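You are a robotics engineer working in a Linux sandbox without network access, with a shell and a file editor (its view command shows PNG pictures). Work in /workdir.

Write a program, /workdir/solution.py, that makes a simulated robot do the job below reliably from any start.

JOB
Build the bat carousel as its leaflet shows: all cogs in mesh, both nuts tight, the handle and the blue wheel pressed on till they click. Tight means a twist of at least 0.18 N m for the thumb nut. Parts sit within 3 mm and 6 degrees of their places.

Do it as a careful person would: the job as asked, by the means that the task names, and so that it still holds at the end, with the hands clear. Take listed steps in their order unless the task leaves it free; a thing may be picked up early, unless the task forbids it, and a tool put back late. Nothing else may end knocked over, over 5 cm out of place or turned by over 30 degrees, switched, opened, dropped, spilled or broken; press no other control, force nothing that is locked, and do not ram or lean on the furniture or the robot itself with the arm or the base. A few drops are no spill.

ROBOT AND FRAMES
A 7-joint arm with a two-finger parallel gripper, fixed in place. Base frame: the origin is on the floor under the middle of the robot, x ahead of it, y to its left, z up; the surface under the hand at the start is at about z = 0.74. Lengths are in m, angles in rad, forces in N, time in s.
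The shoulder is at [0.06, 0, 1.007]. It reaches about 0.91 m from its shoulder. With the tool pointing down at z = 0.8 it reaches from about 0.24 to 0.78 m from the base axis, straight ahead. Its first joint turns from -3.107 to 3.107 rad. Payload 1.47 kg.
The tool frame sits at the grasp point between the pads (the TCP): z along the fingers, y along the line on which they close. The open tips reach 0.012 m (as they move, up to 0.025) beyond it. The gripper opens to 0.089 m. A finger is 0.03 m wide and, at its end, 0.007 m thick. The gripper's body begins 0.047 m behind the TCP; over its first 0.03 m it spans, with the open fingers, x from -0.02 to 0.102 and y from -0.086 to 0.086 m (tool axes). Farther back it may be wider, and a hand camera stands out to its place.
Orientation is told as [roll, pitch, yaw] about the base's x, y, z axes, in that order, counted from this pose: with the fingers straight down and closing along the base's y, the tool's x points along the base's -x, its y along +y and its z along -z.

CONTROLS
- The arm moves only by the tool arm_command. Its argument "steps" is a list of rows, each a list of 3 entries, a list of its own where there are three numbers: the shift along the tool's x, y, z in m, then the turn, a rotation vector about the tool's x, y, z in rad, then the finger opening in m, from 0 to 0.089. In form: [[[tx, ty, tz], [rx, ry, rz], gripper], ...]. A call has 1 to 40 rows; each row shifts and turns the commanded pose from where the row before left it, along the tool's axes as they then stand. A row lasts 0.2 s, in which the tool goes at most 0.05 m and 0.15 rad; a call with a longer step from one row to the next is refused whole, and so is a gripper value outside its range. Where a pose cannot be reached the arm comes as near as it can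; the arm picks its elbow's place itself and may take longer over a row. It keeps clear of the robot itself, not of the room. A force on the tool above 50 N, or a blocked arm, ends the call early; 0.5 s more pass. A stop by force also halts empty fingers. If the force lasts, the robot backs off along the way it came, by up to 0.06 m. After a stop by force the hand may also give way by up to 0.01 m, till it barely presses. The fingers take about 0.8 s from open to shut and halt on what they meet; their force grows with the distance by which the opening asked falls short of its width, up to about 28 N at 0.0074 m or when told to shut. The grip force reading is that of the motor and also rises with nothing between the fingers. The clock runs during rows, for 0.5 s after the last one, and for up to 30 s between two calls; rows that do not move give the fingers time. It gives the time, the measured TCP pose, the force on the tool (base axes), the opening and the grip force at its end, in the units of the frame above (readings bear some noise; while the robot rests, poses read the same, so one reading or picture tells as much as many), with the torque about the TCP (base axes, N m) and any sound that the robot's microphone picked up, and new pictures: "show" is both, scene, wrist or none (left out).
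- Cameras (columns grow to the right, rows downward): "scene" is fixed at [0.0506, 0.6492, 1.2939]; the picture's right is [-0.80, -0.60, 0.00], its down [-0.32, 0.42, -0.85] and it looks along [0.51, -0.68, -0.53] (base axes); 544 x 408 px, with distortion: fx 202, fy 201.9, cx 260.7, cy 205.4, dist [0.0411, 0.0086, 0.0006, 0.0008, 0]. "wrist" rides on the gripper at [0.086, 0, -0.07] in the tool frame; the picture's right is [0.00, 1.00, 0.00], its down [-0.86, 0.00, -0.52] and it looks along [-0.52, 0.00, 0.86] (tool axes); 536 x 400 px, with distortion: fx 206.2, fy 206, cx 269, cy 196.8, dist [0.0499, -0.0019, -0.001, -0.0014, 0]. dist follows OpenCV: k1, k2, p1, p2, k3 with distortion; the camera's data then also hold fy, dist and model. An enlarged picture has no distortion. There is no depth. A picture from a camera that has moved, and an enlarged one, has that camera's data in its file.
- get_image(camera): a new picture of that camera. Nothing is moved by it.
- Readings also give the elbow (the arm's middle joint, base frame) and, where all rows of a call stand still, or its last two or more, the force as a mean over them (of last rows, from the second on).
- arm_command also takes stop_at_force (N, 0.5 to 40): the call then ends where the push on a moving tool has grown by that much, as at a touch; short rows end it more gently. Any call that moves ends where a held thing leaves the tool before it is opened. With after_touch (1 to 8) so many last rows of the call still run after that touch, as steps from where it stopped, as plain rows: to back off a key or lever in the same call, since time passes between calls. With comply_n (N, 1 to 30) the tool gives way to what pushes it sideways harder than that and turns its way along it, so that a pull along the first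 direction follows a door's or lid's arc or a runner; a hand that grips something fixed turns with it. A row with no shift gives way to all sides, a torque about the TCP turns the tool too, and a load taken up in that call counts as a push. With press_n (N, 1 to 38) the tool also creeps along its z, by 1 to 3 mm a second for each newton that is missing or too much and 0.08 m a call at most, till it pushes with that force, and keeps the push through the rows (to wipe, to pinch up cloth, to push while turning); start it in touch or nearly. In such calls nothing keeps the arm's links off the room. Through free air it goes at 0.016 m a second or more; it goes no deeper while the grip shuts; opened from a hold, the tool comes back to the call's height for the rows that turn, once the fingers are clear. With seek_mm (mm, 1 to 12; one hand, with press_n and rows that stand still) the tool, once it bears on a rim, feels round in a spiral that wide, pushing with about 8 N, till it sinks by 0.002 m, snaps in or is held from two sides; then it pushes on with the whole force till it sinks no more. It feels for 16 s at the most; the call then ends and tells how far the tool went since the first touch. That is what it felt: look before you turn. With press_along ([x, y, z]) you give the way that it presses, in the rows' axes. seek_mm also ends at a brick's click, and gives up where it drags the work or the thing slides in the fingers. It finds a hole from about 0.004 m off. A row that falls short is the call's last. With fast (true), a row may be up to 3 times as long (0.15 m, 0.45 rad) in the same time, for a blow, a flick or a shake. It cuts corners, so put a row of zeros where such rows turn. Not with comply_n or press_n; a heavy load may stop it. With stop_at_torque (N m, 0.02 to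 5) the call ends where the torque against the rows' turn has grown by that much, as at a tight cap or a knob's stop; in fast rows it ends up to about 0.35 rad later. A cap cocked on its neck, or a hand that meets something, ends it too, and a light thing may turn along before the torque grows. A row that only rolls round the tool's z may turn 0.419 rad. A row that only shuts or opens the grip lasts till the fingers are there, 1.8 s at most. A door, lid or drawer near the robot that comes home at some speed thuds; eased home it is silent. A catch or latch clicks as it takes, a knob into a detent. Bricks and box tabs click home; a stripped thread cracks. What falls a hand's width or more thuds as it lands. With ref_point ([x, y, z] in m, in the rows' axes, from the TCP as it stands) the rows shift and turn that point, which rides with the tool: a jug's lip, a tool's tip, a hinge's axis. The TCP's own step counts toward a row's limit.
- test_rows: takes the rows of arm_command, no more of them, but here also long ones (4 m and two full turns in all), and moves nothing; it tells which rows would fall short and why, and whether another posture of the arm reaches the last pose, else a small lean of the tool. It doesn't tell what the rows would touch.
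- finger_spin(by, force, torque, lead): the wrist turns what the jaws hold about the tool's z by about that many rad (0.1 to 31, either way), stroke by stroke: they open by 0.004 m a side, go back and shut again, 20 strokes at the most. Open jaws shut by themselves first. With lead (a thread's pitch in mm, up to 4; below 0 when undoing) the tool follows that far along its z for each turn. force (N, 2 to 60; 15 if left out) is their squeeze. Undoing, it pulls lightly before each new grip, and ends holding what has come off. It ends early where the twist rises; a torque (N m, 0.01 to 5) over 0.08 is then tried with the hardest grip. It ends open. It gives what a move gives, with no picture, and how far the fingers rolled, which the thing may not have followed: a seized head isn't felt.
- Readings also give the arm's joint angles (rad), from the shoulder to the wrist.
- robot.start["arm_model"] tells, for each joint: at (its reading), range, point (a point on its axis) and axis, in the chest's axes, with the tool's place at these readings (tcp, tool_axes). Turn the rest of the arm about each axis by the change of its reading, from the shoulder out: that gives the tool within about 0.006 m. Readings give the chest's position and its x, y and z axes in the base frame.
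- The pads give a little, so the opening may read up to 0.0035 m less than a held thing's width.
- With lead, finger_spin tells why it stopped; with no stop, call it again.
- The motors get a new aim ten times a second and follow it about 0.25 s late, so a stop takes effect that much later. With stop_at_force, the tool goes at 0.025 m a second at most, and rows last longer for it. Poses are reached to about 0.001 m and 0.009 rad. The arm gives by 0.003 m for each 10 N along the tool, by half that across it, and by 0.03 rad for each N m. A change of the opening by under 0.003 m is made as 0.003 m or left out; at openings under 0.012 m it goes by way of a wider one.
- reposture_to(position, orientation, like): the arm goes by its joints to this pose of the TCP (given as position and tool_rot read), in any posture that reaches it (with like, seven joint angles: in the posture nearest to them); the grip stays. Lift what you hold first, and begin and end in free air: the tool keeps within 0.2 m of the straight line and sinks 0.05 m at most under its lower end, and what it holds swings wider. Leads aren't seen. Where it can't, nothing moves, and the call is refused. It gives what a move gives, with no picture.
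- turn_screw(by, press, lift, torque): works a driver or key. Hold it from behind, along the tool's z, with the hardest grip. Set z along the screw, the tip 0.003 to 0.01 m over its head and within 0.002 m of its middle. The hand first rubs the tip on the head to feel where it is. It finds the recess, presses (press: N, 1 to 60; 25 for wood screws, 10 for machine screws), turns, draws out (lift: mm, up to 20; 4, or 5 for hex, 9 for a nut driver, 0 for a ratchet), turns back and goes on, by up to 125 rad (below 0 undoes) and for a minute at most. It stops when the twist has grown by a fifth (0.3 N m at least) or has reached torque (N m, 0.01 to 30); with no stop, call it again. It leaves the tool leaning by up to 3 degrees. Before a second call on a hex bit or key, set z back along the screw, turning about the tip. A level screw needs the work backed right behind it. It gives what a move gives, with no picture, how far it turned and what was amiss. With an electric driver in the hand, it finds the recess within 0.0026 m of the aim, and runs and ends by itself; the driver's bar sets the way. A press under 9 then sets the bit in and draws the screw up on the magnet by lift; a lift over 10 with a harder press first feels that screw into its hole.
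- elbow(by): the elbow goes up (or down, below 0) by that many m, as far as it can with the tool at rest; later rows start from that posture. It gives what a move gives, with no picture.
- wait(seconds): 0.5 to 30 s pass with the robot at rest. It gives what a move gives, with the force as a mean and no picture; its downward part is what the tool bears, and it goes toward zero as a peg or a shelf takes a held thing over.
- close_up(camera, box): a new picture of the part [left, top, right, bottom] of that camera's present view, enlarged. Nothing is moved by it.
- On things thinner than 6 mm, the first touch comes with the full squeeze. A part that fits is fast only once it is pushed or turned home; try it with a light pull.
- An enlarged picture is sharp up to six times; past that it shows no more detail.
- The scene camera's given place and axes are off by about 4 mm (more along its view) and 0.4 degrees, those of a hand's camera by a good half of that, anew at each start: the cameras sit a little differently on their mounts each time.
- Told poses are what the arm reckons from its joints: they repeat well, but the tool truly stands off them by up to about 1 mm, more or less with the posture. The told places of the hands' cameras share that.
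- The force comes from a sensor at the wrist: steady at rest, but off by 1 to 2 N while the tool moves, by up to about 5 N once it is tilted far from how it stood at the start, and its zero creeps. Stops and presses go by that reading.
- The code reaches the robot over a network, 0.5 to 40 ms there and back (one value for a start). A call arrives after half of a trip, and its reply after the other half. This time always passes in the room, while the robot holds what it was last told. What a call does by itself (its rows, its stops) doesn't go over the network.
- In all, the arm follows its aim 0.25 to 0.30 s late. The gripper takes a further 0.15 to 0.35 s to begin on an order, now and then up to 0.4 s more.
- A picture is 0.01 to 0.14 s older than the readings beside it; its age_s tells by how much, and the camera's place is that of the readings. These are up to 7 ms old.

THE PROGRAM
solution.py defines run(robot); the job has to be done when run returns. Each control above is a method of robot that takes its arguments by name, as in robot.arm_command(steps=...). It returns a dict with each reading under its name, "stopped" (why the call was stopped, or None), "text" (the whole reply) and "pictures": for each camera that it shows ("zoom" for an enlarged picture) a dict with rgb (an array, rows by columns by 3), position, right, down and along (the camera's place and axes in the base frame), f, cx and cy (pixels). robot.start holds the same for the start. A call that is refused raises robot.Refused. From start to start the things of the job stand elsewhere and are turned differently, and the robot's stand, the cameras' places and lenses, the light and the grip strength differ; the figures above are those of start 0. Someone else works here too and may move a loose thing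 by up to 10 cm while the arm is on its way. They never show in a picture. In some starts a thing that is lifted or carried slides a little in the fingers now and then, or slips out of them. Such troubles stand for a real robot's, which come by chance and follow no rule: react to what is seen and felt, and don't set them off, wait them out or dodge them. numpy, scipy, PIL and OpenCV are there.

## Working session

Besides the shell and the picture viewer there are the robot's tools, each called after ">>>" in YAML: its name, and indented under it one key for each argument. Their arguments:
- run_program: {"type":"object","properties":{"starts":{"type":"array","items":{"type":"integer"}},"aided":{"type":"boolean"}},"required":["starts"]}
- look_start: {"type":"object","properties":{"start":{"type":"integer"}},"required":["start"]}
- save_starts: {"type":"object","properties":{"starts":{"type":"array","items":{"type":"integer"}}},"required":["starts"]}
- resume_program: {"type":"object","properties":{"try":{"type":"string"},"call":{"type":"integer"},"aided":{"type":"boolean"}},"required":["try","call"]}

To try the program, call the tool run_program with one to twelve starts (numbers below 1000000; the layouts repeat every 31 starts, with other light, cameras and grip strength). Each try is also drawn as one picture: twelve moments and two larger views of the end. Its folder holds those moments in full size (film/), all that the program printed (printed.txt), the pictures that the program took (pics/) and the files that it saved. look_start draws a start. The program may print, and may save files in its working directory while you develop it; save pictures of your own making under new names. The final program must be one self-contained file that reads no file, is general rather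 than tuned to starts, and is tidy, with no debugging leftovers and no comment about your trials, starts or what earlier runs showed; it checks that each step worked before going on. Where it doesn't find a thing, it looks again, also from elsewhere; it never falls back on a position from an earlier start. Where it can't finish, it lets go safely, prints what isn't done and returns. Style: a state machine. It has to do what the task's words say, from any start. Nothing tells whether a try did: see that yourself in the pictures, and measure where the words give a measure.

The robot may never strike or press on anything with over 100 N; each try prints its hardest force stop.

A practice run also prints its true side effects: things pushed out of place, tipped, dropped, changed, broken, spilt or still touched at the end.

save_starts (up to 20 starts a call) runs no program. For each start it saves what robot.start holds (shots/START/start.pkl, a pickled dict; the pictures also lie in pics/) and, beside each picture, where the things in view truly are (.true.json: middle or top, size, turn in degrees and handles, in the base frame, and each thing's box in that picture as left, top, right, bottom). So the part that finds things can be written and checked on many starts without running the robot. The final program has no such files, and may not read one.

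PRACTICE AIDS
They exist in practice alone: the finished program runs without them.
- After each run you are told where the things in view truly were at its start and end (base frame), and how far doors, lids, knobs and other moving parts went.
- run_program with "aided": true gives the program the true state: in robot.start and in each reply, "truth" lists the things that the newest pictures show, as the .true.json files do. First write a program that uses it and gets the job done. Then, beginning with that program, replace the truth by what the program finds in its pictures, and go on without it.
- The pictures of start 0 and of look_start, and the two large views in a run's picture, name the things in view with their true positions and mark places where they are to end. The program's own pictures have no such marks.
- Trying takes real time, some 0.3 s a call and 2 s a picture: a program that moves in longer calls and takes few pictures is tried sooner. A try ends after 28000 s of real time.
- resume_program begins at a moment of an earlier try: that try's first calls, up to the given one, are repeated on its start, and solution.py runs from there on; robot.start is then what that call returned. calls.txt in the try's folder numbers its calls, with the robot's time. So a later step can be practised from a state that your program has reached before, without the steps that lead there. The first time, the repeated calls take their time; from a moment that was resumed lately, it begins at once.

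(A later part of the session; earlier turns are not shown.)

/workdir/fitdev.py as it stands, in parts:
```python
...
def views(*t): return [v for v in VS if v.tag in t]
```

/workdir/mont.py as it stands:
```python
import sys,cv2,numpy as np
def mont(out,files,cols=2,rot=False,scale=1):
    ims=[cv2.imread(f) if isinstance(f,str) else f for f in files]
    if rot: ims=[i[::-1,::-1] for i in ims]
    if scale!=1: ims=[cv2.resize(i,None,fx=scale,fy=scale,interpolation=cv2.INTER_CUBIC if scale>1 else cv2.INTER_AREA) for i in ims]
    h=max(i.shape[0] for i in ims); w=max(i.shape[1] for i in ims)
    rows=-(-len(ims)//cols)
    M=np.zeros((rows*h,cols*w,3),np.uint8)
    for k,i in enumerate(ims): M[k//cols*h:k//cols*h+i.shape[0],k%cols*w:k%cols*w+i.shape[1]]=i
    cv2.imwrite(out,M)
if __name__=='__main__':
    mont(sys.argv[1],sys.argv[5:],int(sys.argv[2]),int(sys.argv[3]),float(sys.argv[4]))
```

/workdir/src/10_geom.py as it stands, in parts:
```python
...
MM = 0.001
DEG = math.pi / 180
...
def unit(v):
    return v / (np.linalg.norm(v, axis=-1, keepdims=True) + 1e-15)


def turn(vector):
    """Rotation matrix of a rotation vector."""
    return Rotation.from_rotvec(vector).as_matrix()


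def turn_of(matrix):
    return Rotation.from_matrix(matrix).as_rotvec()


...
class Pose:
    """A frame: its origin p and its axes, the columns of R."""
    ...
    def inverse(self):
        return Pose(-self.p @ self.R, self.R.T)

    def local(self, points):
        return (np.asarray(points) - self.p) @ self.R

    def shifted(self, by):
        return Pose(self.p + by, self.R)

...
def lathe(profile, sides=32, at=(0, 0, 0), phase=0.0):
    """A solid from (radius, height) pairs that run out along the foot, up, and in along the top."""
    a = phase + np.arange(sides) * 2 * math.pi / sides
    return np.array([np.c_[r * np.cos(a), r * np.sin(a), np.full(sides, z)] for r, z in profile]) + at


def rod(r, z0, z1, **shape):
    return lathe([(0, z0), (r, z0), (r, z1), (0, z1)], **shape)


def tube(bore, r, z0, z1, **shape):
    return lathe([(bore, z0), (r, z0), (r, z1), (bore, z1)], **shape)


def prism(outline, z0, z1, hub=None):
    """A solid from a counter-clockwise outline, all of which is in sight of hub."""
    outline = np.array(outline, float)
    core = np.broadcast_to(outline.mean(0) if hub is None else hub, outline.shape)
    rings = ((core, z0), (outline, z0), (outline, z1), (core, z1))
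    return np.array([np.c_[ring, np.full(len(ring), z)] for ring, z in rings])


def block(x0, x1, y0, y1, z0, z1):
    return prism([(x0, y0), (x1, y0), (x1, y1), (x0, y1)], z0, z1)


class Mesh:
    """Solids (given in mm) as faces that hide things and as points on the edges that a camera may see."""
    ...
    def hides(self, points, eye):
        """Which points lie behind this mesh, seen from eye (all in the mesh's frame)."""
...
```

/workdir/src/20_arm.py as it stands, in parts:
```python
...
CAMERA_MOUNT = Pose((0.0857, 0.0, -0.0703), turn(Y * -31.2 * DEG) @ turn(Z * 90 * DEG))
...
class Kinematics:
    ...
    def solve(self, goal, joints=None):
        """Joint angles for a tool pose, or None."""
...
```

>>> run_program:
  starts: [0,3,7,8,11,13,24,25,26]
  aided: true

```text
start 0: the program ran to its end; ended at 107 s after 97 calls; force stops 0; side effects: none; picture: runs/010_start0/film.png
truly, at the start (base frame, m): orange cog middle [0.683, 0.315, 0.776], turned 32.0 degrees; white cog middle [0.381, 0.181, 0.751], turned -121.0 degrees; green cog middle [0.497, 0.354, 0.751], turned -109.0 degrees; purple cog middle [0.74, -0.011, 0.779], turned 132.0 degrees; spacer pillar middle [0.738, 0.233, 0.761], turned -136.0 degrees; spacer pillar middle [0.714, 0.046, 0.761], turned 85.0 degrees; bridge bar middle [0.668, -0.03, 0.763], turned -90.0 degrees; flying bat middle [0.693, -0.19, 0.772], turned -90.0 degrees; flying bat middle [0.693, -0.322, 0.772], turned -90.0 degrees; thumb nut middle [0.483, -0.342, 0.756], turned -102.0 degrees; thumb nut middle [0.46, -0.215, 0.751], turned 88.0 degrees; winding handle middle [0.751, -0.173, 0.757], turned 3.0 degrees; bat wheel middle [0.564, -0.258, 0.768], turned -70.0 degrees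; carousel plinth middle [0.543, -0.03, 0.782], turned -90.0 degrees; bat carousel board middle [0.618, -0.03, 0.75], turned -90.0 degrees
truly, at the end (base frame, m): orange cog middle [0.683, 0.315, 0.776], turned 32.0 degrees; white cog middle [0.381, 0.181, 0.751], turned -121.0 degrees; green cog middle [0.497, 0.354, 0.751], turned -109.0 degrees; purple cog middle [0.74, -0.011, 0.779], turned 132.0 degrees; spacer pillar middle [0.714, 0.046, 0.761], turned 85.0 degrees; thumb nut middle [0.46, -0.215, 0.751], turned 88.0 degrees
short bridge bar [ 0.55864227 -0.15474122  0.92142219] time_s: 78.0
position: [0.5568, -0.1575, 0.9215]
tool_rot: [0.0, 0.47, 3.093]
force: [0.1, -0.5, -0.5]
wrist_torque: [0.05, 0.0, 0.01]
finger_gap: 0.0888
grip_force: 0.1
joint angles: [1.175, -0.112, -1.501, 2.374, 0.073, 0.326, -0.368]
elbow: [0.097, -0.0471, 1.2989]
joints allow a turn about the tool's z of: [3.491, -3.491]
chest position: [-0.0001, 0.0001, 1.0071]
chest axes: [[1.0, -0.0001, 0.0001], [0.0001, 1.0, 0.0], [-0.0001, 0.0, 1.0]]

start 3: the program ran to its end; ended at 108 s after 97 calls; force stops 0; side effects: none; picture: runs/010_start3/film.png
truly, at the start (base frame, m): orange cog middle [0.645, 0.393, 0.779], turned 44.0 degrees; white cog middle [0.392, 0.025, 0.751], turned 135.0 degrees; green cog middle [0.45, 0.458, 0.751], turned 91.0 degrees; purple cog middle [0.683, 0.24, 0.779], turned 81.0 degrees; spacer pillar middle [0.753, 0.293, 0.761], turned -94.0 degrees; spacer pillar middle [0.747, 0.185, 0.761], turned 96.0 degrees; bridge bar middle [0.668, 0.07, 0.763], turned -90.0 degrees; flying bat middle [0.693, -0.09, 0.772], turned -90.0 degrees; flying bat middle [0.693, -0.156, 0.772], turned -90.0 degrees; flying bat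 middle [0.693, -0.222, 0.772], turned -90.0 degrees; thumb nut middle [0.313, -0.094, 0.747], turned 34.0 degrees; thumb nut middle [0.499, -0.149, 0.756], turned -147.0 degrees; winding handle middle [0.712, 0.071, 0.757], turned -90.0 degrees; bat wheel middle [0.595, -0.186, 0.768], turned -81.0 degrees; tea towel middle [0.548, -0.403, 0.76], its own corners [[0.541, -0.536, 0.741], [0.607, -0.421, 0.742], [0.491, -0.298, 0.741], [0.52, -0.488, 0.759]], 23% lying open
truly, at the end (base frame, m): orange cog middle [0.645, 0.393, 0.779], turned 44.0 degrees; white cog middle [0.392, 0.025, 0.751], turned 135.0 degrees; green cog middle [0.45, 0.458, 0.751], turned 91.0 degrees; purple cog middle [0.683, 0.24, 0.779], turned 81.0 degrees; spacer pillar middle [0.753, 0.293, 0.761], turned -94.0 degrees; spacer pillar middle [0.747, 0.185, 0.761], turned 96.0 degrees; bridge bar middle [0.668, 0.07, 0.763], turned -90.0 degrees; flying bat middle [0.693, -0.09, 0.772], turned -90.0 degrees; flying bat middle [0.693, -0.156, 0.772], turned -90.0 degrees; flying bat middle [0.693, -0.222, 0.772], turned -90.0 degrees; thumb nut middle [0.313, -0.094, 0.747], turned 34.0 degrees; thumb nut middle [0.499, -0.149, 0.756], turned -147.0 degrees; winding handle middle [0.712, 0.071, 0.757], turned -90.0 degrees; bat wheel middle [0.595, -0.186, 0.768], turned -81.0 degrees
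short white cog [0.35676095 0.15271508 0.93810222] time_s: 78.8
position: [0.3561, 0.1492, 0.9383]
tool_rot: [0.002, 0.032, -3.063]
force: [0.0, -0.2, 0.1]
wrist_torque: [0.03, 0.01, 0.0]
finger_gap: 0.0888
grip_force: 0.1
joint angles: [0.562, -0.469, -0.08, 2.578, -0.059, 1.004, 0.443]
elbow: [-0.01, -0.0489, 1.292]
joints allow a turn about the tool's z of: [2.967, -4.363]
chest position: [-0.0001, 0.0, 1.0072]
chest axes: [[1.0, 0.0, 0.0], [0.0, 1.0, 0.0], [0.0, 0.0, 1.0]]

start 7: the program ran to its end; ended at 116 s after 97 calls; force stops 0; side effects: none; picture: runs/010_start7/film.png
truly, at the start (base frame, m): orange cog middle [0.78, 0.267, 0.777], turned -94.0 degrees; white cog middle [0.39, -0.052, 0.751], turned 57.0 degrees; green cog middle [0.463, 0.311, 0.757], turned 121.0 degrees; purple cog middle [0.735, -0.03, 0.779], turned 36.0 degrees; spacer pillar middle [0.6, 0.264, 0.761], turned -41.0 degrees; spacer pillar middle [0.727, -0.126, 0.761], turned -155.0 degrees; bridge bar middle [0.668, -0.03, 0.763], turned -90.0 degrees; flying bat middle [0.693, -0.19, 0.772], turned -90.0 degrees; flying bat middle [0.693, -0.256, 0.772], turned -90.0 degrees; flying bat middle [0.693, -0.322, 0.772], turned -90.0 degrees; thumb nut middle [0.318, -0.27, 0.747], turned -38.0 degrees; thumb nut middle [0.413, -0.131, 0.747], turned -162.0 degrees; winding handle middle [0.595, -0.188, 0.757], turned -102.0 degrees; bat wheel middle [0.598, -0.31, 0.768], turned -90.0 degrees; carousel plinth middle [0.543, -0.03, 0.782], turned -90.0 degrees; bat carousel board middle [0.618, -0.03, 0.75], turned -90.0 degrees
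truly, at the end (base frame, m): orange cog middle [0.78, 0.267, 0.777], turned -94.0 degrees; white cog middle [0.39, -0.052, 0.751], turned 57.0 degrees; green cog middle [0.463, 0.311, 0.757], turned 121.0 degrees; purple cog middle [0.735, -0.03, 0.779], turned 36.0 degrees; spacer pillar middle [0.6, 0.264, 0.761], turned -41.0 degrees; spacer pillar middle [0.727, -0.126, 0.761], turned -155.0 degrees; bridge bar middle [0.668, -0.03, 0.763], turned -90.0 degrees; flying bat middle [0.693, -0.19, 0.772], turned -90.0 degrees; flying bat middle [0.693, -0.256, 0.772], turned -90.0 degrees; flying bat middle [0.693, -0.322, 0.772], turned -90.0 degrees; thumb nut middle [0.318, -0.27, 0.747], turned -38.0 degrees; thumb nut middle [0.413, -0.131, 0.747], turned -162.0 degrees; winding handle middle [0.595, -0.188, 0.757], turned -102.0 degrees; bat wheel middle [0.598, -0.31, 0.768], turned -90.0 degrees
short purple cog [0.61885534 0.10529546 0.93326204] time_s: 95.0
position: [0.6182, 0.1023, 0.9331]
tool_rot: [0.002, 0.581, 3.095]
force: [-0.1, -0.7, -0.4]
wrist_torque: [0.08, -0.04, 0.05]
finger_gap: 0.0888
grip_force: 0.1
joint angles: [1.62, 1.012, -1.6, 2.161, 1.41, 0.784, -0.606]
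elbow: [0.0999, 0.2501, 1.164]
joints allow a turn about the tool's z of: [3.665, -3.491]
chest position: [0.0001, -0.0, 1.0071]
chest axes: [[1.0, 0.0, 0.0], [0.0, 1.0, 0.0], [0.0, 0.0, 1.0]]

start 8: the program ran to its end; ended at 118 s after 97 calls; force stops 0; side effects: none; picture: runs/010_start8/film.png
truly, at the start (base frame, m): orange cog middle [0.673, 0.332, 0.779], turned 11.0 degrees; white cog middle [0.48, -0.066, 0.751], turned 88.0 degrees; green cog middle [0.403, 0.32, 0.751], turned -136.0 degrees; purple cog middle [0.676, 0.191, 0.779], turned 146.0 degrees; spacer pillar middle [0.816, 0.309, 0.761], turned -121.0 degrees; spacer pillar middle [0.683, -0.097, 0.761], turned 6.0 degrees; bridge bar middle [0.718, 0.02, 0.763], turned -90.0 degrees; flying bat middle [0.743, -0.14, 0.772], turned -90.0 degrees; flying bat middle [0.743, -0.206, 0.772], turned -90.0 degrees; flying bat middle [0.743, -0.272, 0.772], turned -90.0 degrees; thumb nut middle [0.382, 0.001, 0.747], turned -179.0 degrees; thumb nut middle [0.539, -0.253, 0.756], turned -123.0 degrees; winding handle middle [0.761, -0.045, 0.757], turned -67.0 degrees; bat wheel middle [0.648, -0.26, 0.768], turned -90.0 degrees; carousel plinth middle [0.593, 0.02, 0.782], turned -90.0 degrees; bat carousel board middle [0.668, 0.02, 0.75], turned -90.0 degrees
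truly, at the end (base frame, m): orange cog middle [0.673, 0.332, 0.779], turned 11.0 degrees; green cog middle [0.403, 0.32, 0.751], turned -136.0 degrees; purple cog middle [0.676, 0.191, 0.779], turned 146.0 degrees; spacer pillar middle [0.816, 0.309, 0.761], turned -121.0 degrees; bridge bar middle [0.718, 0.02, 0.763], turned -90.0 degrees; thumb nut middle [0.382, 0.001, 0.747], turned -179.0 degrees; carousel plinth middle [0.593, 0.02, 0.782], turned -90.0 degrees; bat carousel board middle [0.668, 0.02, 0.75], turned -90.0 degrees
short white cog [0.44764364 0.07068289 0.92661886] time_s: 79.2
position: [0.4469, 0.067, 0.9274]
tool_rot: [-0.002, 0.181, 2.982]
force: [0.0, 0.4, 0.8]
wrist_torque: [-0.05, 0.03, -0.02]
finger_gap: 0.0888
grip_force: 0.2
joint angles: [0.499, -0.34, -0.295, 2.538, -0.232, 0.773, 0.525]
elbow: [0.0229, -0.0379, 1.3001]
joints allow a turn about the tool's z of: [3.491, -4.189]
chest position: [0.0, 0.0, 1.007]
chest axes: [[1.0, 0.0, 0.0], [0.0, 1.0, 0.0], [0.0, 0.0, 1.0]]
short green cog [0.26650308 0.37044994 0.92177821] time_s: 112.1
position: [0.3155, 0.3149, 0.9209]
tool_rot: [-0.002, 0.25, -2.389]
force: [-0.4, 0.4, 1.3]
wrist_torque: [-0.09, -0.02, -0.02]
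finger_gap: 0.0888
grip_force: 0.1
joint angles: [2.135, 2.053, -2.218, 2.449, 1.662, 2.185, -0.806]
elbow: [-0.0511, 0.254, 0.8989]
out of reach, approached as far as the arm can: row 6 (row 6: the arm would meet the robot's body; short by 0.037 m and 0.0 rad)
joints allow a turn about the tool's z of: [0.175, -2.094]
chest position: [0.0, 0.0, 1.007]
chest axes: [[1.0, 0.0001, 0.0], [-0.0001, 1.0, 0.0], [0.0, 0.0, 1.0]]

start 11: the program ran to its end; ended at 109 s after 97 calls; force stops 0; side effects: none; picture: runs/010_start11/film.png
truly, at the start (base frame, m): orange cog middle [0.597, 0.417, 0.776], turned -163.0 degrees; white cog middle [0.34, 0.127, 0.751], turned 125.0 degrees; green cog middle [0.475, 0.345, 0.76], turned -179.0 degrees; purple cog middle [0.722, 0.028, 0.779], turned -140.0 degrees; spacer pillar middle [0.637, 0.335, 0.761], turned -173.0 degrees; spacer pillar middle [0.766, 0.281, 0.761], turned 3.0 degrees; bridge bar middle [0.668, 0.07, 0.763], turned -90.0 degrees; flying bat middle [0.693, -0.09, 0.772], turned -90.0 degrees; flying bat middle [0.693, -0.156, 0.772], turned -90.0 degrees; flying bat middle [0.693, -0.222, 0.772], turned -90.0 degrees; thumb nut middle [0.46, -0.243, 0.751], turned -139.0 degrees; thumb nut middle [0.44, -0.063, 0.747], turned 41.0 degrees; winding handle middle [0.597, -0.083, 0.757], turned -142.0 degrees; bat wheel middle [0.761, -0.247, 0.768], turned -150.0 degrees; carousel plinth middle [0.543, 0.07, 0.782], turned -90.0 degrees; bat carousel board middle [0.618, 0.07, 0.75], turned -90.0 degrees
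truly, at the end (base frame, m): orange cog middle [0.597, 0.417, 0.776], turned -163.0 degrees; white cog middle [0.34, 0.127, 0.751], turned 125.0 degrees; green cog middle [0.475, 0.345, 0.76], turned -179.0 degrees; purple cog middle [0.722, 0.028, 0.779], turned -140.0 degrees; spacer pillar middle [0.637, 0.335, 0.761], turned -173.0 degrees; spacer pillar middle [0.766, 0.281, 0.761], turned 3.0 degrees; bridge bar middle [0.668, 0.07, 0.763], turned -90.0 degrees; flying bat middle [0.693, -0.09, 0.772], turned -90.0 degrees; flying bat middle [0.693, -0.156, 0.772], turned -90.0 degrees; flying bat middle [0.693, -0.222, 0.772], turned -90.0 degrees; thumb nut middle [0.46, -0.243, 0.751], turned -139.0 degrees; thumb nut middle [0.44, -0.063, 0.747], turned 41.0 degrees; winding handle middle [0.597, -0.083, 0.757], turned -142.0 degrees; bat wheel middle [0.761, -0.247, 0.768], turned -150.0 degrees; carousel plinth middle [0.543, 0.07, 0.782], turned -90.0 degrees
short winding handle [0.53247448 0.05852307 0.92060879] time_s: 71.5
position: [0.5314, 0.0556, 0.9201]
tool_rot: [0.0, 0.37, 2.991]
force: [-0.4, -0.4, 0.0]
wrist_torque: [0.06, -0.06, 0.02]
finger_gap: 0.0888
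grip_force: 0.0
joint angles: [1.089, -0.201, -0.948, 2.428, -0.534, 0.531, 0.695]
elbow: [0.085, -0.0451, 1.3001]
joints allow a turn about the tool's z of: [2.443, -4.189]
chest position: [0.0001, -0.0, 1.0071]
chest axes: [[1.0, 0.0, 0.0], [0.0, 1.0, 0.0], [0.0, 0.0, 1.0]]
short green cog [0.32698486 0.3909971  0.92393453] time_s: 104.5
position: [0.3294, 0.3905, 0.9257]
tool_rot: [-0.002, 0.361, -2.452]
force: [0.1, -0.3, -0.1]
wrist_torque: [0.04, 0.0, 0.02]
finger_gap: 0.0888
grip_force: 0.0
joint angles: [2.803, 0.499, -1.831, 2.402, 0.672, 0.613, -0.173]
elbow: [-0.0437, 0.0909, 1.271]
joints allow a turn about the tool's z of: [0.0, -3.142]
chest position: [0.0001, -0.0, 1.0071]
chest axes: [[1.0, 0.0, 0.0], [0.0, 1.0, 0.0], [0.0, 0.0, 1.0]]

start 13: the program ran to its end; ended at 114 s after 97 calls; force stops 0; side effects: none; picture: runs/010_start13/film.png
truly, at the start (base frame, m): orange cog middle [0.729, 0.294, 0.779], turned -162.0 degrees; white cog middle [0.389, -0.03, 0.751], turned -147.0 degrees; green cog middle [0.585, 0.35, 0.751], turned -146.0 degrees; purple cog middle [0.737, -0.032, 0.779], turned -52.0 degrees; spacer pillar middle [0.669, 0.26, 0.761], turned -114.0 degrees; spacer pillar middle [0.741, 0.183, 0.761], turned -92.0 degrees; bridge bar middle [0.668, -0.03, 0.763], turned -90.0 degrees; flying bat middle [0.693, -0.19, 0.772], turned -90.0 degrees; flying bat middle [0.693, -0.256, 0.772], turned -90.0 degrees; flying bat middle [0.693, -0.322, 0.772], turned -90.0 degrees; thumb nut middle [0.53, -0.309, 0.756], turned -179.0 degrees; thumb nut middle [0.331, -0.158, 0.747], turned -114.0 degrees; winding handle middle [0.593, -0.22, 0.764], turned -90.0 degrees; bat wheel middle [0.754, -0.338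, 0.768], turned -43.0 degrees; carousel plinth middle [0.543, -0.03, 0.782], turned -90.0 degrees; bat carousel board middle [0.618, -0.03, 0.75], turned -90.0 degrees
truly, at the end (base frame, m): orange cog middle [0.729, 0.294, 0.779], turned -162.0 degrees; white cog middle [0.389, -0.03, 0.751], turned -147.0 degrees; green cog middle [0.585, 0.35, 0.751], turned -146.0 degrees; purple cog middle [0.737, -0.032, 0.779], turned -52.0 degrees; spacer pillar middle [0.669, 0.26, 0.761], turned -114.0 degrees; spacer pillar middle [0.741, 0.183, 0.761], turned -92.0 degrees; bridge bar middle [0.668, -0.03, 0.763], turned -90.0 degrees; flying bat middle [0.693, -0.19, 0.772], turned -90.0 degrees; flying bat middle [0.693, -0.256, 0.772], turned -90.0 degrees; flying bat middle [0.693, -0.322, 0.772], turned -90.0 degrees; thumb nut middle [0.53, -0.309, 0.756], turned -179.0 degrees; thumb nut middle [0.331, -0.158, 0.747], turned -114.0 degrees; winding handle middle [0.593, -0.22, 0.764], turned -90.0 degrees; bat wheel middle [0.754, -0.338, 0.768], turned -43.0 degrees
short winding handle [ 0.55533837 -0.0638681   0.92483555] time_s: 65.1
position: [0.5536, -0.0667, 0.9251]
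tool_rot: [0.002, 0.421, 2.754]
force: [0.1, -0.5, -0.3]
wrist_torque: [0.07, 0.0, 0.02]
finger_gap: 0.0888
grip_force: 0.2
joint angles: [0.517, -0.089, -0.635, 2.398, -0.389, 0.435, 0.583]
elbow: [0.0889, -0.019, 1.3031]
joints allow a turn about the tool's z of: [2.443, -4.189]
chest position: [-0.0001, -0.0003, 1.007]
chest axes: [[1.0, 0.0, 0.0], [0.0, 1.0, 0.0], [0.0, 0.0, 1.0]]
short orange cog [0.54937175 0.35701552 0.93074508] time_s: 108.8
position: [0.5525, 0.3553, 0.9313]
tool_rot: [-0.005, 0.674, -2.733]
force: [-0.3, 0.0, 0.2]
wrist_torque: [-0.01, -0.02, -0.01]
finger_gap: 0.0888
grip_force: 0.0
joint angles: [1.969, 1.131, -1.56, 2.066, 1.593, 0.784, -0.672]
elbow: [0.006, 0.2648, 1.131]
joints allow a turn about the tool's z of: [3.665, -2.269]
chest position: [-0.0001, -0.0003, 1.007]
chest axes: [[1.0, 0.0, 0.0], [0.0, 1.0, 0.0], [0.0, 0.0, 1.0]]

start 24: the program ran to its end; ended at 117 s after 97 calls; force stops 0; side effects: none; picture: runs/010_start24/film.png
truly, at the start (base frame, m): orange cog middle [0.632, 0.312, 0.777], turned -14.0 degrees; white cog middle [0.387, -0.041, 0.751], turned 47.0 degrees; green cog middle [0.515, 0.295, 0.76], turned 125.0 degrees; purple cog middle [0.721, 0.186, 0.779], turned -66.0 degrees; spacer pillar middle [0.787, 0.25, 0.748], turned 90.0 degrees; spacer pillar middle [0.753, -0.112, 0.761], turned 170.0 degrees; bridge bar middle [0.668, -0.03, 0.763], turned -90.0 degrees; flying bat middle [0.693, -0.19, 0.772], turned -90.0 degrees; flying bat middle [0.693, -0.256, 0.772], turned -90.0 degrees; flying bat middle [0.693, -0.322, 0.772], turned -90.0 degrees; thumb nut middle [0.439, 0.08, 0.747], turned 52.0 degrees; thumb nut middle [0.429, -0.199, 0.747], turned 73.0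 degrees; winding handle middle [0.721, -0.033, 0.757], turned -22.0 degrees; bat wheel middle [0.791, -0.336, 0.759], turned 164.0 degrees; carousel plinth middle [0.543, -0.03, 0.782], turned -90.0 degrees; tea towel middle [0.548, -0.503, 0.76], its own corners [[0.542, -0.635, 0.741], [0.608, -0.521, 0.742], [0.491, -0.398, 0.741], [0.521, -0.587, 0.759]], 23% lying open
truly, at the end (base frame, m): orange cog middle [0.632, 0.312, 0.777], turned -14.0 degrees; white cog middle [0.387, -0.041, 0.751], turned 47.0 degrees; green cog middle [0.515, 0.295, 0.76], turned 125.0 degrees; purple cog middle [0.721, 0.186, 0.779], turned -66.0 degrees; spacer pillar middle [0.787, 0.25, 0.748], turned 90.0 degrees; bridge bar middle [0.668, -0.03, 0.763], turned -90.0 degrees; thumb nut middle [0.439, 0.08, 0.747], turned 52.0 degrees; thumb nut middle [0.429, -0.199, 0.747], turned 73.0 degrees; winding handle middle [0.721, -0.033, 0.757], turned -22.0 degrees; carousel plinth middle [0.543, -0.03, 0.782], turned -90.0 degrees
short flying bat [ 0.54284507 -0.28062514  0.92707721] time_s: 64.7
position: [0.5427, -0.2838, 0.9263]
tool_rot: [-0.003, 0.555, 2.85]
force: [-0.5, -0.3, 0.2]
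wrist_torque: [0.02, 0.01, 0.04]
finger_gap: 0.0887
grip_force: 0.0
joint angles: [0.133, 0.115, -0.658, 2.258, 0.663, 0.305, -0.801]
elbow: [0.138, -0.022, 1.2932]
joints allow a turn about the tool's z of: [4.189, -2.269]
chest position: [-0.0001, 0.0002, 1.0071]
chest axes: [[1.0, 0.0, 0.0], [0.0, 1.0, 0.0], [0.0, 0.0, 1.0]]

start 25: the program ran to its end; ended at 115 s after 97 calls; force stops 0; side effects: none; picture: runs/010_start25/film.png
truly, at the start (base frame, m): orange cog middle [0.66, 0.487, 0.779], turned 103.0 degrees; white cog middle [0.398, 0.213, 0.751], turned -55.0 degrees; green cog middle [0.459, 0.442, 0.758], turned -145.0 degrees; purple cog middle [0.618, 0.383, 0.779], turned 115.0 degrees; spacer pillar middle [0.743, 0.487, 0.761], turned 167.0 degrees; spacer pillar middle [0.708, 0.113, 0.761], turned -133.0 degrees; bridge bar middle [0.668, 0.17, 0.763], turned -90.0 degrees; flying bat middle [0.693, 0.01, 0.772], turned -90.0 degrees; flying bat middle [0.693, -0.056, 0.772], turned -90.0 degrees; flying bat middle [0.693, -0.122, 0.772], turned -90.0 degrees; thumb nut middle [0.459, 0.134, 0.751], turned -86.0 degrees; thumb nut middle [0.473, -0.11, 0.756], turned 52.0 degrees; winding handle middle [0.597, -0.005, 0.757], turned 116.0 degrees; bat wheel middle [0.746, -0.152, 0.768], turned 173.0 degrees; carousel plinth middle [0.543, 0.17, 0.782], turned -90.0 degrees; bat carousel board middle [0.618, 0.17, 0.75], turned -90.0 degrees
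truly, at the end (base frame, m): orange cog middle [0.66, 0.487, 0.779], turned 103.0 degrees; white cog middle [0.398, 0.213, 0.751], turned -55.0 degrees; green cog middle [0.459, 0.442, 0.758], turned -145.0 degrees; purple cog middle [0.618, 0.383, 0.779], turned 115.0 degrees; spacer pillar middle [0.743, 0.487, 0.761], turned 167.0 degrees; spacer pillar middle [0.708, 0.113, 0.761], turned -133.0 degrees; bridge bar middle [0.668, 0.17, 0.763], turned -90.0 degrees; flying bat middle [0.693, 0.01, 0.772], turned -90.0 degrees; flying bat middle [0.693, -0.056, 0.772], turned -90.0 degrees; flying bat middle [0.693, -0.122, 0.772], turned -90.0 degrees; thumb nut middle [0.459, 0.134, 0.751], turned -86.0 degrees; thumb nut middle [0.473, -0.11, 0.756], turned 52.0 degrees; winding handle middle [0.597, -0.005, 0.757], turned 116.0 degrees; bat wheel middle [0.746, -0.152, 0.768], turned 173.0 degrees; carousel plinth middle [0.543, 0.17, 0.782], turned -90.0 degrees; bat carousel board middle [0.618, 0.17, 0.75], turned -90.0 degrees
short thumb nut [0.36831631 0.24067085 0.92711002] time_s: 83.1
position: [0.3678, 0.2373, 0.9264]
tool_rot: [0.002, 0.176, -2.813]
force: [0.0, 0.1, 0.1]
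wrist_torque: [-0.01, -0.01, 0.0]
finger_gap: 0.0889
grip_force: 0.0
joint angles: [0.579, -0.339, 0.103, 2.552, -0.04, 0.763, 0.379]
elbow: [0.0168, -0.022, 1.301]
joints allow a turn about the tool's z of: [2.967, -4.189]
chest position: [0.0, -0.0001, 1.0069]
chest axes: [[1.0, 0.0, 0.0], [0.0, 1.0, 0.0], [0.0, 0.0, 1.0]]
short spacer pillar [0.54876971 0.50815732 0.91202214] time_s: 114.8
position: [0.5511, 0.5055, 0.9108]
tool_rot: [-0.005, 0.7, -2.524]
force: [-0.3, 0.0, 0.2]
wrist_torque: [-0.02, -0.02, -0.02]
finger_gap: 0.0889
grip_force: 0.1
joint angles: [1.18, 0.553, -0.394, 1.824, 0.168, 0.119, 0.133]
elbow: [0.1531, 0.173, 1.231]
joints allow a turn about the tool's z of: [3.665, -4.014]
chest position: [0.0, -0.0001, 1.0069]
chest axes: [[1.0, 0.0, 0.0], [0.0, 1.0, 0.0], [0.0, 0.0, 1.0]]

start 26: the program ran to its end; ended at 107 s after 97 calls; force stops 0; side effects: none; picture: runs/010_start26/film.png
truly, at the start (base frame, m): orange cog middle [0.606, 0.411, 0.777], turned 64.0 degrees; white cog middle [0.489, 0.263, 0.76], turned -45.0 degrees; green cog middle [0.487, 0.38, 0.76], turned 149.0 degrees; purple cog middle [0.722, 0.094, 0.779], turned 5.0 degrees; spacer pillar middle [0.712, 0.427, 0.748], turned 0.0 degrees; spacer pillar middle [0.749, 0.033, 0.761], turned -20.0 degrees; bridge bar middle [0.668, 0.07, 0.763], turned -90.0 degrees; flying bat middle [0.693, -0.09, 0.772], turned -90.0 degrees; flying bat middle [0.693, -0.156, 0.772], turned -90.0 degrees; flying bat middle [0.693, -0.222, 0.772], turned -90.0 degrees; thumb nut middle [0.415, 0.164, 0.747], turned 35.0 degrees; thumb nut middle [0.459, 0.075, 0.749], turned -161.0 degrees; winding handle middle [0.728, -0.03, 0.757], turned -83.0 degrees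; bat wheel middle [0.759, -0.208, 0.768], turned 179.0 degrees; tea towel middle [0.548, -0.403, 0.76], its own corners [[0.541, -0.536, 0.741], [0.607, -0.421, 0.742], [0.491, -0.298, 0.741], [0.52, -0.488, 0.759]], 23% lying open; carousel plinth middle [0.543, 0.07, 0.782], turned -90.0 degrees
truly, at the end (base frame, m): orange cog middle [0.606, 0.411, 0.777], turned 64.0 degrees; green cog middle [0.487, 0.38, 0.76], turned 149.0 degrees; spacer pillar middle [0.712, 0.427, 0.748], turned 0.0 degrees; bridge bar middle [0.668, 0.07, 0.763], turned -90.0 degrees; flying bat middle [0.693, -0.09, 0.772], turned -90.0 degrees; flying bat middle [0.693, -0.156, 0.772], turned -90.0 degrees; flying bat middle [0.693, -0.222, 0.772], turned -90.0 degrees; winding handle middle [0.728, -0.03, 0.757], turned -83.0 degrees; bat wheel middle [0.759, -0.208, 0.768], turned 179.0 degrees; carousel plinth middle [0.543, 0.07, 0.782], turned -90.0 degrees; bat carousel board middle [0.618, 0.07, 0.75], turned -90.0 degrees
short thumb nut [0.38813131 0.19396946 0.92686241] time_s: 77.6
position: [0.3882, 0.1899, 0.9268]
tool_rot: [0.0, 0.15, -2.953]
force: [-0.2, -0.2, -0.1]
wrist_torque: [0.04, -0.04, 0.0]
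finger_gap: 0.0888
grip_force: 0.1
joint angles: [0.394, -0.36, 0.15, 2.559, 0.002, 0.799, 0.351]
elbow: [0.0071, -0.0139, 1.2998]
joints allow a turn about the tool's z of: [2.967, -4.189]
chest position: [-0.0001, 0.0001, 1.0069]
chest axes: [[1.0, 0.0, 0.0], [0.0, 1.0, 0.0], [0.0, 0.0, 1.0]]
```

```bash
cd /workdir; for s in 0 3 7 8 11 13 24 25 26; do cp runs/010_start$s/D.pkl data/D$s.pkl; done
cat > src/15_models.py <<'E'


# ---------------------------------------------------------------- the kit (sizes in mm)
# The site frame lies in the middle of the plinth's top: x runs along the pins, from the orange
# cog's to the purple cog's, and y runs away from the robot. A part's frame lies in its foot.

PINS = {"orange cog": -57.6, "white cog": -18.2, "green cog": 18.2, "purple cog": 57.6}
TEETH = {"orange cog": 16, "white cog": 10, "green cog": 14, "purple cog": 12}
STUDS = (-105.0, 105.0)
WASHER, PIN_TOP, STUD_TOP = 1.2, 19.2, 45.0
BOARD_TOP, TABLE_TOP = -21.8, -30.8
BAT_HOLDERS = ((160, 150), (226, 150), (292, 150))
WHEEL_HOLES = [90 * DEG, 210 * DEG, 330 * DEG]
WHEEL_HOLE_RADIUS = 21.5


def mark(r, z, x=0.0, y=0.0, **shape):
    """A hole's rim or a painted disc on a face."""
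    return rod(r, z - 0.03, z + 0.03, at=(x, y, 0), **shape)


def plinth_solids():
    solids = [block(-124.2, 124.2, -49.5, 49.5, -15, 0)]
    for x in PINS.values():
        solids.append(rod(6, 0, WASHER, at=(x, 0, 0)))
        solids.append(lathe([(0, 0), (3, 0), (3, 18), (1.8, PIN_TOP), (0, PIN_TOP)], at=(x, 0, 0)))
    for x in STUDS:
        solids.append(lathe([(0, 0), (4, 0), (4, 43.7), (3, STUD_TOP), (0, STUD_TOP)], at=(x, 0, 0)))
    return solids


def fixture_solids():
    """What is fixed to the board: bat holders, the wheel's holder, the bridge's rests, the plinth's guides."""
    def stand(x, y, half_x, half_y, height):
        return block(x - half_x, x + half_x, y - half_y, y + half_y, BOARD_TOP, BOARD_TOP + height)
    solids = [stand(x, y, 8.5, 8.5, 12) for x, y in BAT_HOLDERS]
    solids += [stand(280 + x, 55 + y, 14.6 - abs(x), 14.6 - abs(y), 12)
               for x, y in ((12.1, 0), (-12.1, 0), (0, 12.1), (0, -12.1))]
    solids += [stand(x, 125, 3, 23, 10) for x in (-70, 70)]
    return solids + [stand(x, y, 15, 15, 9) for x in (-116, 116) for y in (-41, 41)]


def cog_solids(teeth, shaft):
    pitch = 1.5 * teeth
    flank = [(pitch - 3.75, 1.65), (pitch, 1.9), (pitch + 2.6, 0.75)]
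    tooth = np.array([(r, -w, 0) for r, w in flank] + [(r, w, 0) for r, w in flank[::-1]])
    outline = np.concatenate([tooth @ turn(Z * k * 2 * math.pi / teeth).T for k in range(teeth)])[:, :2]
    solids = [prism(outline, 0.15, 7.8), mark(3.4, 0.15)]
    if not shaft:
        return solids + [tube(3.4, 7.95, 7.8, 21.85)]
    square = lathe([(0, 50), (4.97, 50), (4.97, 58.75), (3.25, 60), (0, 60)], 4, phase=45 * DEG)
    return solids + [rod(7.95, 7.8, 21.85), rod(4.95, 21.85, 50), square]


def bat_solids():
    half = [(4.5, 32.2), (7.4, 30.5), (10.35, 35), (14.2, 32.8), (16.8, 38.4), (13.65, 44.7), (8.2, 46.2),
            (4.2, 40.6), (2.35, 40.7), (2, 45.6), (0.7, 42.9)]
    outline = np.array(half + [(-x, z) for x, z in half[::-1]])
    core = np.c_[np.clip(outline[:, 0], -13, 13), np.full(len(outline), 38)]
    rings = ((core, 2.45), (outline, 2.45), (outline, -2.45), (core, -2.45))
    wings = np.array([np.c_[ring[:, 0], np.full(len(ring), y), ring[:, 1]] for ring, y in rings])
    return [wings, rod(3, 0, 32.2)]


def handle_solids():
    knob = lathe([(0, 5.85), (6.5, 5.85), (6.5, 27.9), (4.4, 29.85), (0, 29.85)], at=(22.9, 0, 0))
    return [rod(8.9, 0, 13.9), block(7.5, 27.5, -5.5, 5.5, 0, 5.85), knob, mark(5.6, 0, sides=4, phase=45 * DEG)]


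def wheel_solids():
    holes = [mark(3.5, 37.85, WHEEL_HOLE_RADIUS * math.cos(a), WHEEL_HOLE_RADIUS * math.sin(a)) for a in WHEEL_HOLES]
    return [rod(29, 23.2, 37.85, sides=24), rod(8, 0, 23.2), mark(11, 37.85)] + holes


def bridge_solids():
    holes = [(6, PINS["orange cog"]), (6, PINS["purple cog"])] + [(4.8, x) for x in STUDS]
    return [block(-120, 120, -10.95, 10.95, 0.1, 7.85)] + [mark(r, z, x) for r, x in holes for z in (0.1, 7.85)]


SOLIDS = {
    "orange cog": cog_solids(16, True), "white cog": cog_solids(10, False),
    "green cog": cog_solids(14, False), "purple cog": cog_solids(12, True),
    "spacer": [tube(4.5, 8.95, 0.1, 24.85)], "bridge": bridge_solids(),
    "nut": [tube(4.5, 13.9, 4.8, 13.8, sides=12), tube(4, 8, 0, 4.8)],
    "handle": handle_solids(), "wheel": wheel_solids(), "bat": bat_solids(),
}
E
cat > src/30_vision.py <<'E'


# ---------------------------------------------------------------- seeing

class View:
    """An enlarged picture of the hand camera, with the camera's corrected place."""

    def __init__(self, picture, lens, screens=()):
        axes = np.c_[picture["right"], picture["down"], picture["along"]]
        self.told = Pose(picture["position"], turn(turn_of(axes)))
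        self.camera = self.told @ lens
        self.tool = self.told @ CAMERA_MOUNT.inverse()
        self.f, self.centre = picture["f"], np.array([picture["cx"], picture["cy"]])
        self.rgb = np.asarray(picture["rgb"], np.uint8)
        self.size = np.array(self.rgb.shape[1::-1])
        self.screens = list(screens)    # (mesh, pose) of things that may stand in the way
        self.slopes = self.slope_tensor(self.rgb, 1.1)

    @staticmethod
    def slope_tensor(rgb, blur):
        """Products of the gradients of brightness and of two colour differences, in units of their grain."""
        r, g, b = np.moveaxis(np.log(cv2.GaussianBlur(rgb.astype(np.float32), (0, 0), blur) + 25), 2, 0)
        tensor = np.zeros(r.shape + (3,), np.float32)
        for channel, floor in (((r + g + b) / 3, 0.004), (r - g, 0.002), ((r + g) / 2 - b, 0.003)):
            gy, gx = np.gradient(channel)
            grain = max(floor, 1.5 * np.median(np.hypot(gx, gy)))
            tensor += np.dstack([gx * gx, gx * gy, gy * gy]) / grain ** 2
        return tensor

    def project(self, points):
        q = self.camera.local(points)
        return q[..., :2] / np.maximum(q[..., 2:], 1e-3) * self.f + self.centre

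    def rays(self, pixels):
        q = (np.asarray(pixels, float) - self.centre) / self.f
        return np.concatenate([q, np.ones(q.shape[:-1] + (1,))], -1) @ self.camera.R.T

    def on_level(self, pixels, z):
        rays = self.rays(pixels)
        return self.camera.p + rays * (z - self.camera.p[2]) / np.minimum(rays[..., 2:], -1e-3)

    def pixel_size(self, point):
        return max(self.camera.local(point)[2], 0.03) / self.f

    def edges(self, mesh, pose, most=None, screened=True):
        """A thing's edge points in sight: places, pixels, normals in the picture, weights, outline flags."""
        index, outline = mesh.edges(pose.local(self.camera.p), most)
        points = pose(mesh.points[index])
        pixels = self.project(points)
        keep = np.all((pixels > 4) & (pixels < self.size - 5), 1)
        for screen, place in self.screens if screened else ():
            keep[keep] = ~screen.hides(place.local(points[keep]), place.local(self.camera.p))
        index, outline, points, pixels = index[keep], outline[keep], points[keep], pixels[keep]
        along = self.project(points + mesh.tangents[index] @ pose.R.T * 0.1 * MM) - pixels
        seen = np.linalg.norm(along, axis=1) * self.pixel_size(pose(mesh.middle)) / (0.1 * MM)
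        weights = mesh.lengths[index] / MM * np.minimum(seen, 1) * np.where(outline, 1, 0.5)
        return points, pixels, unit(along)[:, ::-1] * [1, -1], weights, outline

    def peaks(self, pixels, normals, reach):
        """The three likeliest edges across each model edge: offsets in pixels and strengths from 0 to 1."""
        steps = np.arange(-reach - 1, reach + 2, dtype=np.float32)
        spots = (pixels[:, None] + steps[:, None] * normals[:, None]).astype(np.float32)
        xx, xy, yy = np.moveaxis(cv2.remap(self.slopes, spots[..., 0], spots[..., 1], cv2.INTER_LINEAR), 2, 0)
        across = edge_strength(xx, xy, yy, normals[:, :1], normals[:, 1:])
        before, here, after = across[:, :-2], across[:, 1:-1], across[:, 2:]
        strength = np.where((here > before) & (here >= after), saturate(here), 0)
        offset = steps[1:-1] + 0.5 * (before - after) / np.minimum(before - 2 * here + after, -1e-3)
        best = np.argsort(-strength * np.exp(-(steps[1:-1] / (1.2 * reach)) ** 2), 1)[:, :3]
        return np.take_along_axis(offset, best, 1), np.take_along_axis(strength, best, 1)


def edge_strength(xx, xy, yy, nx, ny):
    across = xx * nx * nx + 2 * xy * nx * ny + yy * ny * ny
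    return np.sqrt(np.maximum(across - 3 * (xx + yy - across), 0))


def saturate(strength):
    excess = np.maximum(strength - 1.2, 0)
    return excess / (excess + 1.5)


def measure_edges(view, mesh, pose, reach):
    """For each edge point: how it moves with a shift and a turn of the thing, and the edges found near it."""
    points, pixels, normals, weights, _ = view.edges(mesh, pose)
    if len(points) == 0:
        return np.zeros((0, 3)), np.zeros((0, 3)), np.zeros((0, 3)), np.zeros((0, 3)), np.zeros(0), np.zeros(0)
    q = view.camera.local(points)
    size = q[:, 2] / view.f
    offsets, strengths = view.peaks(pixels, normals, max(3, math.ceil(reach / np.median(size))))
    ways = np.c_[normals, -np.sum(normals * q[:, :2], 1) / q[:, 2]] @ view.camera.R.T
    return points, ways, offsets * size[:, None], strengths, weights, size


def solve_edges(jacobian, offsets, strengths, weights, size, reach, stiffness, pull):
    """The step that best brings the model's edges onto those found, held back by a prior."""
    step = np.zeros(jacobian.shape[1])
    for spread in np.geomspace(0.6, 0.25, 5) * reach:
        spread = np.maximum(spread, 0.8 * size)[:, None]
        likely = strengths * np.exp(-0.5 * ((offsets - (jacobian @ step)[:, None]) / spread) ** 2)
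        total = likely.sum(1)
        target = (likely * offsets).sum(1) / (total + 1e-12)
        trust = weights * total / (total + 0.15) / (9 * spread[:, 0] ** 2)
        weighted = jacobian.T * trust
        step = np.linalg.solve(weighted @ jacobian + stiffness, weighted @ target + stiffness @ pull)
    return step


def fit(views, mesh, pose, reaches=(3, 1.5, 0.8, 0.5), slack=(10, 10, 10, 30, 30, 30), axes=np.eye(3)):
    """Refine a thing's pose on the edges in the views.

    reaches: how far to look for edges in each round, in mm. slack: how far the pose may be off,
    in mm along and degrees about the given axes.
    """
    prior, frame = pose, np.kron(np.eye(2), axes)
    stiffness = frame @ np.diag((np.array(slack) * np.repeat([MM, DEG], 3)) ** -2.0) @ frame.T
    for reach in reaches:
        middle = pose(mesh.middle)
        points, ways, *found = map(np.concatenate, zip(*(measure_edges(v, mesh, pose, reach * MM) for v in views)))
        pull = np.r_[prior(mesh.middle) - middle, turn_of(prior.R @ pose.R.T)]
        step = solve_edges(np.c_[ways, np.cross(points - middle, ways)], *found, reach * MM, stiffness, pull)
        R = turn(step[3:]) @ pose.R
        pose = Pose(middle + step[:3] - R @ mesh.middle, R)
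    return pose


def match(views, mesh, pose):
    """The share of a thing's edges that the views bear out, and their length in mm."""
    _, _, offsets, strengths, weights, size = map(
        np.concatenate, zip(*(measure_edges(view, mesh, pose, 0.5 * MM) for view in views)))
    spread = np.maximum(0.3 * MM, 1.2 * size)[:, None]
    found = (strengths * np.exp(-0.5 * (offsets / spread) ** 2)).max(1, initial=0)
    return found @ weights / (weights.sum() + 1e-9), weights.sum()


def calibrate(views, mesh, pose, lens):
    """Fit the pose of a thing seen from many sides together with the camera's error on its mount."""
    stiffness = np.diag(np.repeat([20 * MM, 10 * DEG, 4 * MM, 0.5 * DEG], 3) ** -2.0)
    for reach in (6, 5, 4, 3, 2, 1.5, 1, 0.6, 0.4):
        blocks = []
        for view in views:
            view.camera = camera = view.told @ lens
            points, ways, *found = measure_edges(view, mesh, pose, reach * MM)
            own = np.c_[ways, np.cross(points - pose.p, ways)]
            mount = np.c_[ways @ camera.R, np.cross(points - camera.p, ways) @ camera.R]
            blocks.append([np.c_[own, -mount]] + found)
        pull = np.r_[np.zeros(6), -lens.p, -turn_of(lens.R)]
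        step = solve_edges(*map(np.concatenate, zip(*blocks)), reach * MM, stiffness, pull)
        pose = Pose(pose.p + step[:3], turn(step[3:6]) @ pose.R)
        lens = lens @ Pose(step[6:9], turn(step[9:]))
    for view in views:
        view.camera = view.told @ lens
    return pose, lens


class EdgeMaps:
    """A view's edges on a coarse grid, by direction, for trying a thing in many places at once."""

    def __init__(self, view, point, cell, reach):
        self.view, self.span = view, math.ceil(reach / cell)
        self.scale = min(1.0, view.pixel_size(point) / cell)
        small = cv2.resize(view.rgb, None, fx=self.scale, fy=self.scale, interpolation=cv2.INTER_AREA)
        xx, xy, yy = np.moveaxis(View.slope_tensor(small, 0.7), 2, 0)
        maps = []
        for a in np.arange(8) * math.pi / 8:
            found = saturate(edge_strength(xx, xy, yy, math.cos(a), math.sin(a)) / 2)
            found = cv2.GaussianBlur(cv2.dilate(found, np.ones((2, 2))), (0, 0), 0.8)
            maps.append(np.pad(found - 0.25, self.span + 1))
        self.windows = np.lib.stride_tricks.sliding_window_view(np.array(maps), (2 * self.span + 1,) * 2, (1, 2))

    def cells(self, point, places):
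        """Where in a score table the thing lands when it is moved from point to each place."""
        shift = np.round((self.view.project(places) - self.view.project(point)) * self.scale).astype(int)
        x, y = np.clip(shift + self.span, 0, 2 * self.span).T
        return y * (2 * self.span + 1) + x

    def scores(self, mesh, pose):
        _, pixels, normals, weights, _ = self.view.edges(mesh, pose, screened=False)
        x, y = np.round(pixels * self.scale).astype(int).T + 1
        way = np.round(np.arctan2(normals[:, 1], normals[:, 0]) * 8 / math.pi).astype(int) % 8
        return weights.astype(np.float32) @ self.windows[way, y, x].reshape(len(x), -1) if len(x) else 0


def search(views, mesh, attitudes, point, levels, reach=22 * MM, cell=0.9 * MM, keep=6):
    """The likeliest poses of a thing whose middle is near point and whose foot is between two levels."""
    maps = [EdgeMaps(view, point, cell, 1.5 * reach) for view in views]
    steps = np.arange(-reach, reach + 1e-6, 1.3 * cell)
    heights = np.arange(levels[0], levels[1] + mesh.radius, 1.3 * cell)
    x, y, z = np.meshgrid(point[0] + steps, point[1] + steps, heights, indexing="ij")
    places = np.stack([x, y, z], -1)
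    cells = [m.cells(point, places.reshape(-1, 3)).reshape(x.shape) for m in maps]
    found = []
    for R in attitudes:
        foot = heights + ((mesh.corners - mesh.middle) @ R[2]).min()
        layers = np.flatnonzero((foot > levels[0] - cell) & (foot < levels[1] + cell))
        pose = Pose(point - R @ mesh.middle, R)
        tables = [(m.scores(mesh, pose), c[:, :, layers]) for m, c in zip(maps, cells)]
        total = sum(table[c] if np.ndim(table) else 0.0 * c for table, c in tables)
        i, j, k = np.unravel_index(total.argmax(), total.shape)
        found.append((total[i, j, k], Pose(places[i, j, layers[k]] - R @ mesh.middle, R)))
    best = []
    for _, pose in sorted(found, key=lambda item: -item[0]):
        if len(best) < keep and all(np.linalg.norm(turn_of(pose.R @ other.R.T)) > 8 * DEG for other in best):
            best.append(pose)
    return best
E
cat > vt.py <<'E'
import pickle,time,sys
from mont import mont
for f in ('10_geom','15_models','20_arm','30_vision'): exec(open(f'src/{f}.py').read())
np.set_printoptions(precision=2,suppress=True,linewidth=160)
STARTS=(0,1,3,4,7,8,11,13,22,24,25,26)
KIND={'spacer pillar':'spacer','bridge bar':'bridge','flying bat':'bat','thumb nut':'nut','winding handle':'handle','bat wheel':'wheel'}
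def overlay(v,m,pose):
    im=v.rgb[:,:,::-1].copy()
    for u in v.edges(m,pose)[1]: cv2.circle(im,tuple(int(a) for a in u*16),12,(255,255,0),-1,cv2.LINE_AA,4)
    return im
def load(s):
    D,T=pickle.load(open(f'data/D{s}.pkl','rb'))
    b=[t for t in T if t['name']=='bridge bar'][0]['centre']
    return D,T,Pose([b[0]-0.125,b[1],0.7707],turn(-Z*np.pi/2))
E
python3 - <<'E'
from vt import *
PL=Mesh(plinth_solids(),1.2); L={}
for s in STARTS:
    D,T,site=load(s); V=[View(d['pic'],Pose()) for d in D if d['tag']=='calib']
    t=time.time(); p,lens=calibrate(V,PL,site.shifted([0.002,-0.002,0.001]),Pose()); L[s]=(p.p,p.R,lens.p,lens.R)
    print(s,(p.p-site.p)*1000,turn_of(p.R@site.R.T)/DEG,'lens',lens.p*1000,turn_of(lens.R)/DEG,np.array([match([v],PL,p)[0] for v in V]),round(time.time()-t,1))
pickle.dump(L,open('data/lens.pkl','wb'))
E
```

```text
0 [-0.33 -0.4  -0.72] [ 0.   -0.11  0.16] lens [ 0.11  0.24 -1.72] [ 0.01  0.04 -0.22] [0.73 0.72 0.69 0.61 0.78 0.72 0.54 0.54 0.58 0.53 0.72 0.76] 0.9
1 [-1.04 -0.98 -1.85] [-0.11  0.04 -0.2 ] lens [ 0.24 -0.2  -1.69] [ 0.05 -0.06 -0.09] [0.5  0.42 0.67 0.58 0.74 0.71 0.58 0.52 0.51 0.57 0.58 0.71] 0.6
3 [-1.27 -1.34 -0.51] [-0.19  0.07  0.04] lens [-0.46 -1.2  -2.35] [-0.18 -0.04 -0.05] [0.68 0.72 0.66 0.66 0.79 0.74 0.59 0.48 0.54 0.42 0.73 0.73] 0.9
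4 [-1.03  0.96 -0.9 ] [-0.01  0.03  0.44] lens [-2.92 -2.58 -0.88] [ 0.19  0.28 -0.47] [0.7  0.69 0.68 0.66 0.78 0.7  0.57 0.59 0.54 0.5  0.69 0.73] 0.8
7 [-0.52  1.07 -0.87] [-0.03 -0.01 -0.23] lens [ 0.55 -0.44 -1.26] [-0.13  0.24 -0.02] [0.67 0.7  0.66 0.58 0.73 0.7  0.46 0.52 0.56 0.49 0.65 0.63] 0.8
8 [0.18 0.82 0.02] [ 0.01 -0.03  0.8 ] lens [-1.21  1.06 -4.07] [-0.15  0.35 -0.57] [0.58 0.72 0.72 0.64 0.81 0.72 0.56 0.54 0.55 0.55 0.74 0.76] 0.9
11 [ 0.19 -0.69 -0.19] [ 0.01 -0.1  -0.29] lens [2.5  0.15 5.19] [-0.03 -0.03 -0.21] [0.73 0.68 0.69 0.64 0.74 0.7  0.52 0.55 0.54 0.41 0.74 0.76] 0.8
13 [-0.01 -1.2  -1.26] [ 0.02 -0.26 -0.09] lens [2.05 1.9  2.69] [-0.05  0.1  -0.12] [0.71 0.57 0.73 0.67 0.63 0.67 0.45 0.43 0.51 0.61 0.65 0.77] 0.8
22 [ 0.61  1.21 -0.3 ] [-0.15 -0.31 -0.29] lens [ 0.44  1.51 -2.2 ] [0.22 0.15 0.28] [0.74 0.73 0.56 0.58 0.75 0.61 0.53 0.41 0.5  0.41 0.65 0.54] 0.9
24 [ 0.72  1.59 -0.73] [ 0.04 -0.15 -0.44] lens [1.48 2.05 0.93] [ 0.06 -0.52  0.42] [0.71 0.66 0.52 0.69 0.81 0.73 0.64 0.53 0.58 0.56 0.74 0.75] 0.8
25 [ 1.15  0.19 -0.72] [-0.03 -0.19 -0.03] lens [1.51 0.36 1.44] [-0.07 -0.3   0.02] [0.7  0.73 0.58 0.64 0.79 0.68 0.55 0.55 0.55 0.59 0.68 0.73] 0.8
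26 [-0.33 -0.69 -0.91] [-0.07  0.04  0.08] lens [ 0.29  0.53 -1.72] [-0.06  0.28 -0.13] [0.71 0.67 0.71 0.66 0.8  0.71 0.41 0.43 0.54 0.39 0.71 0.62] 0.9
```

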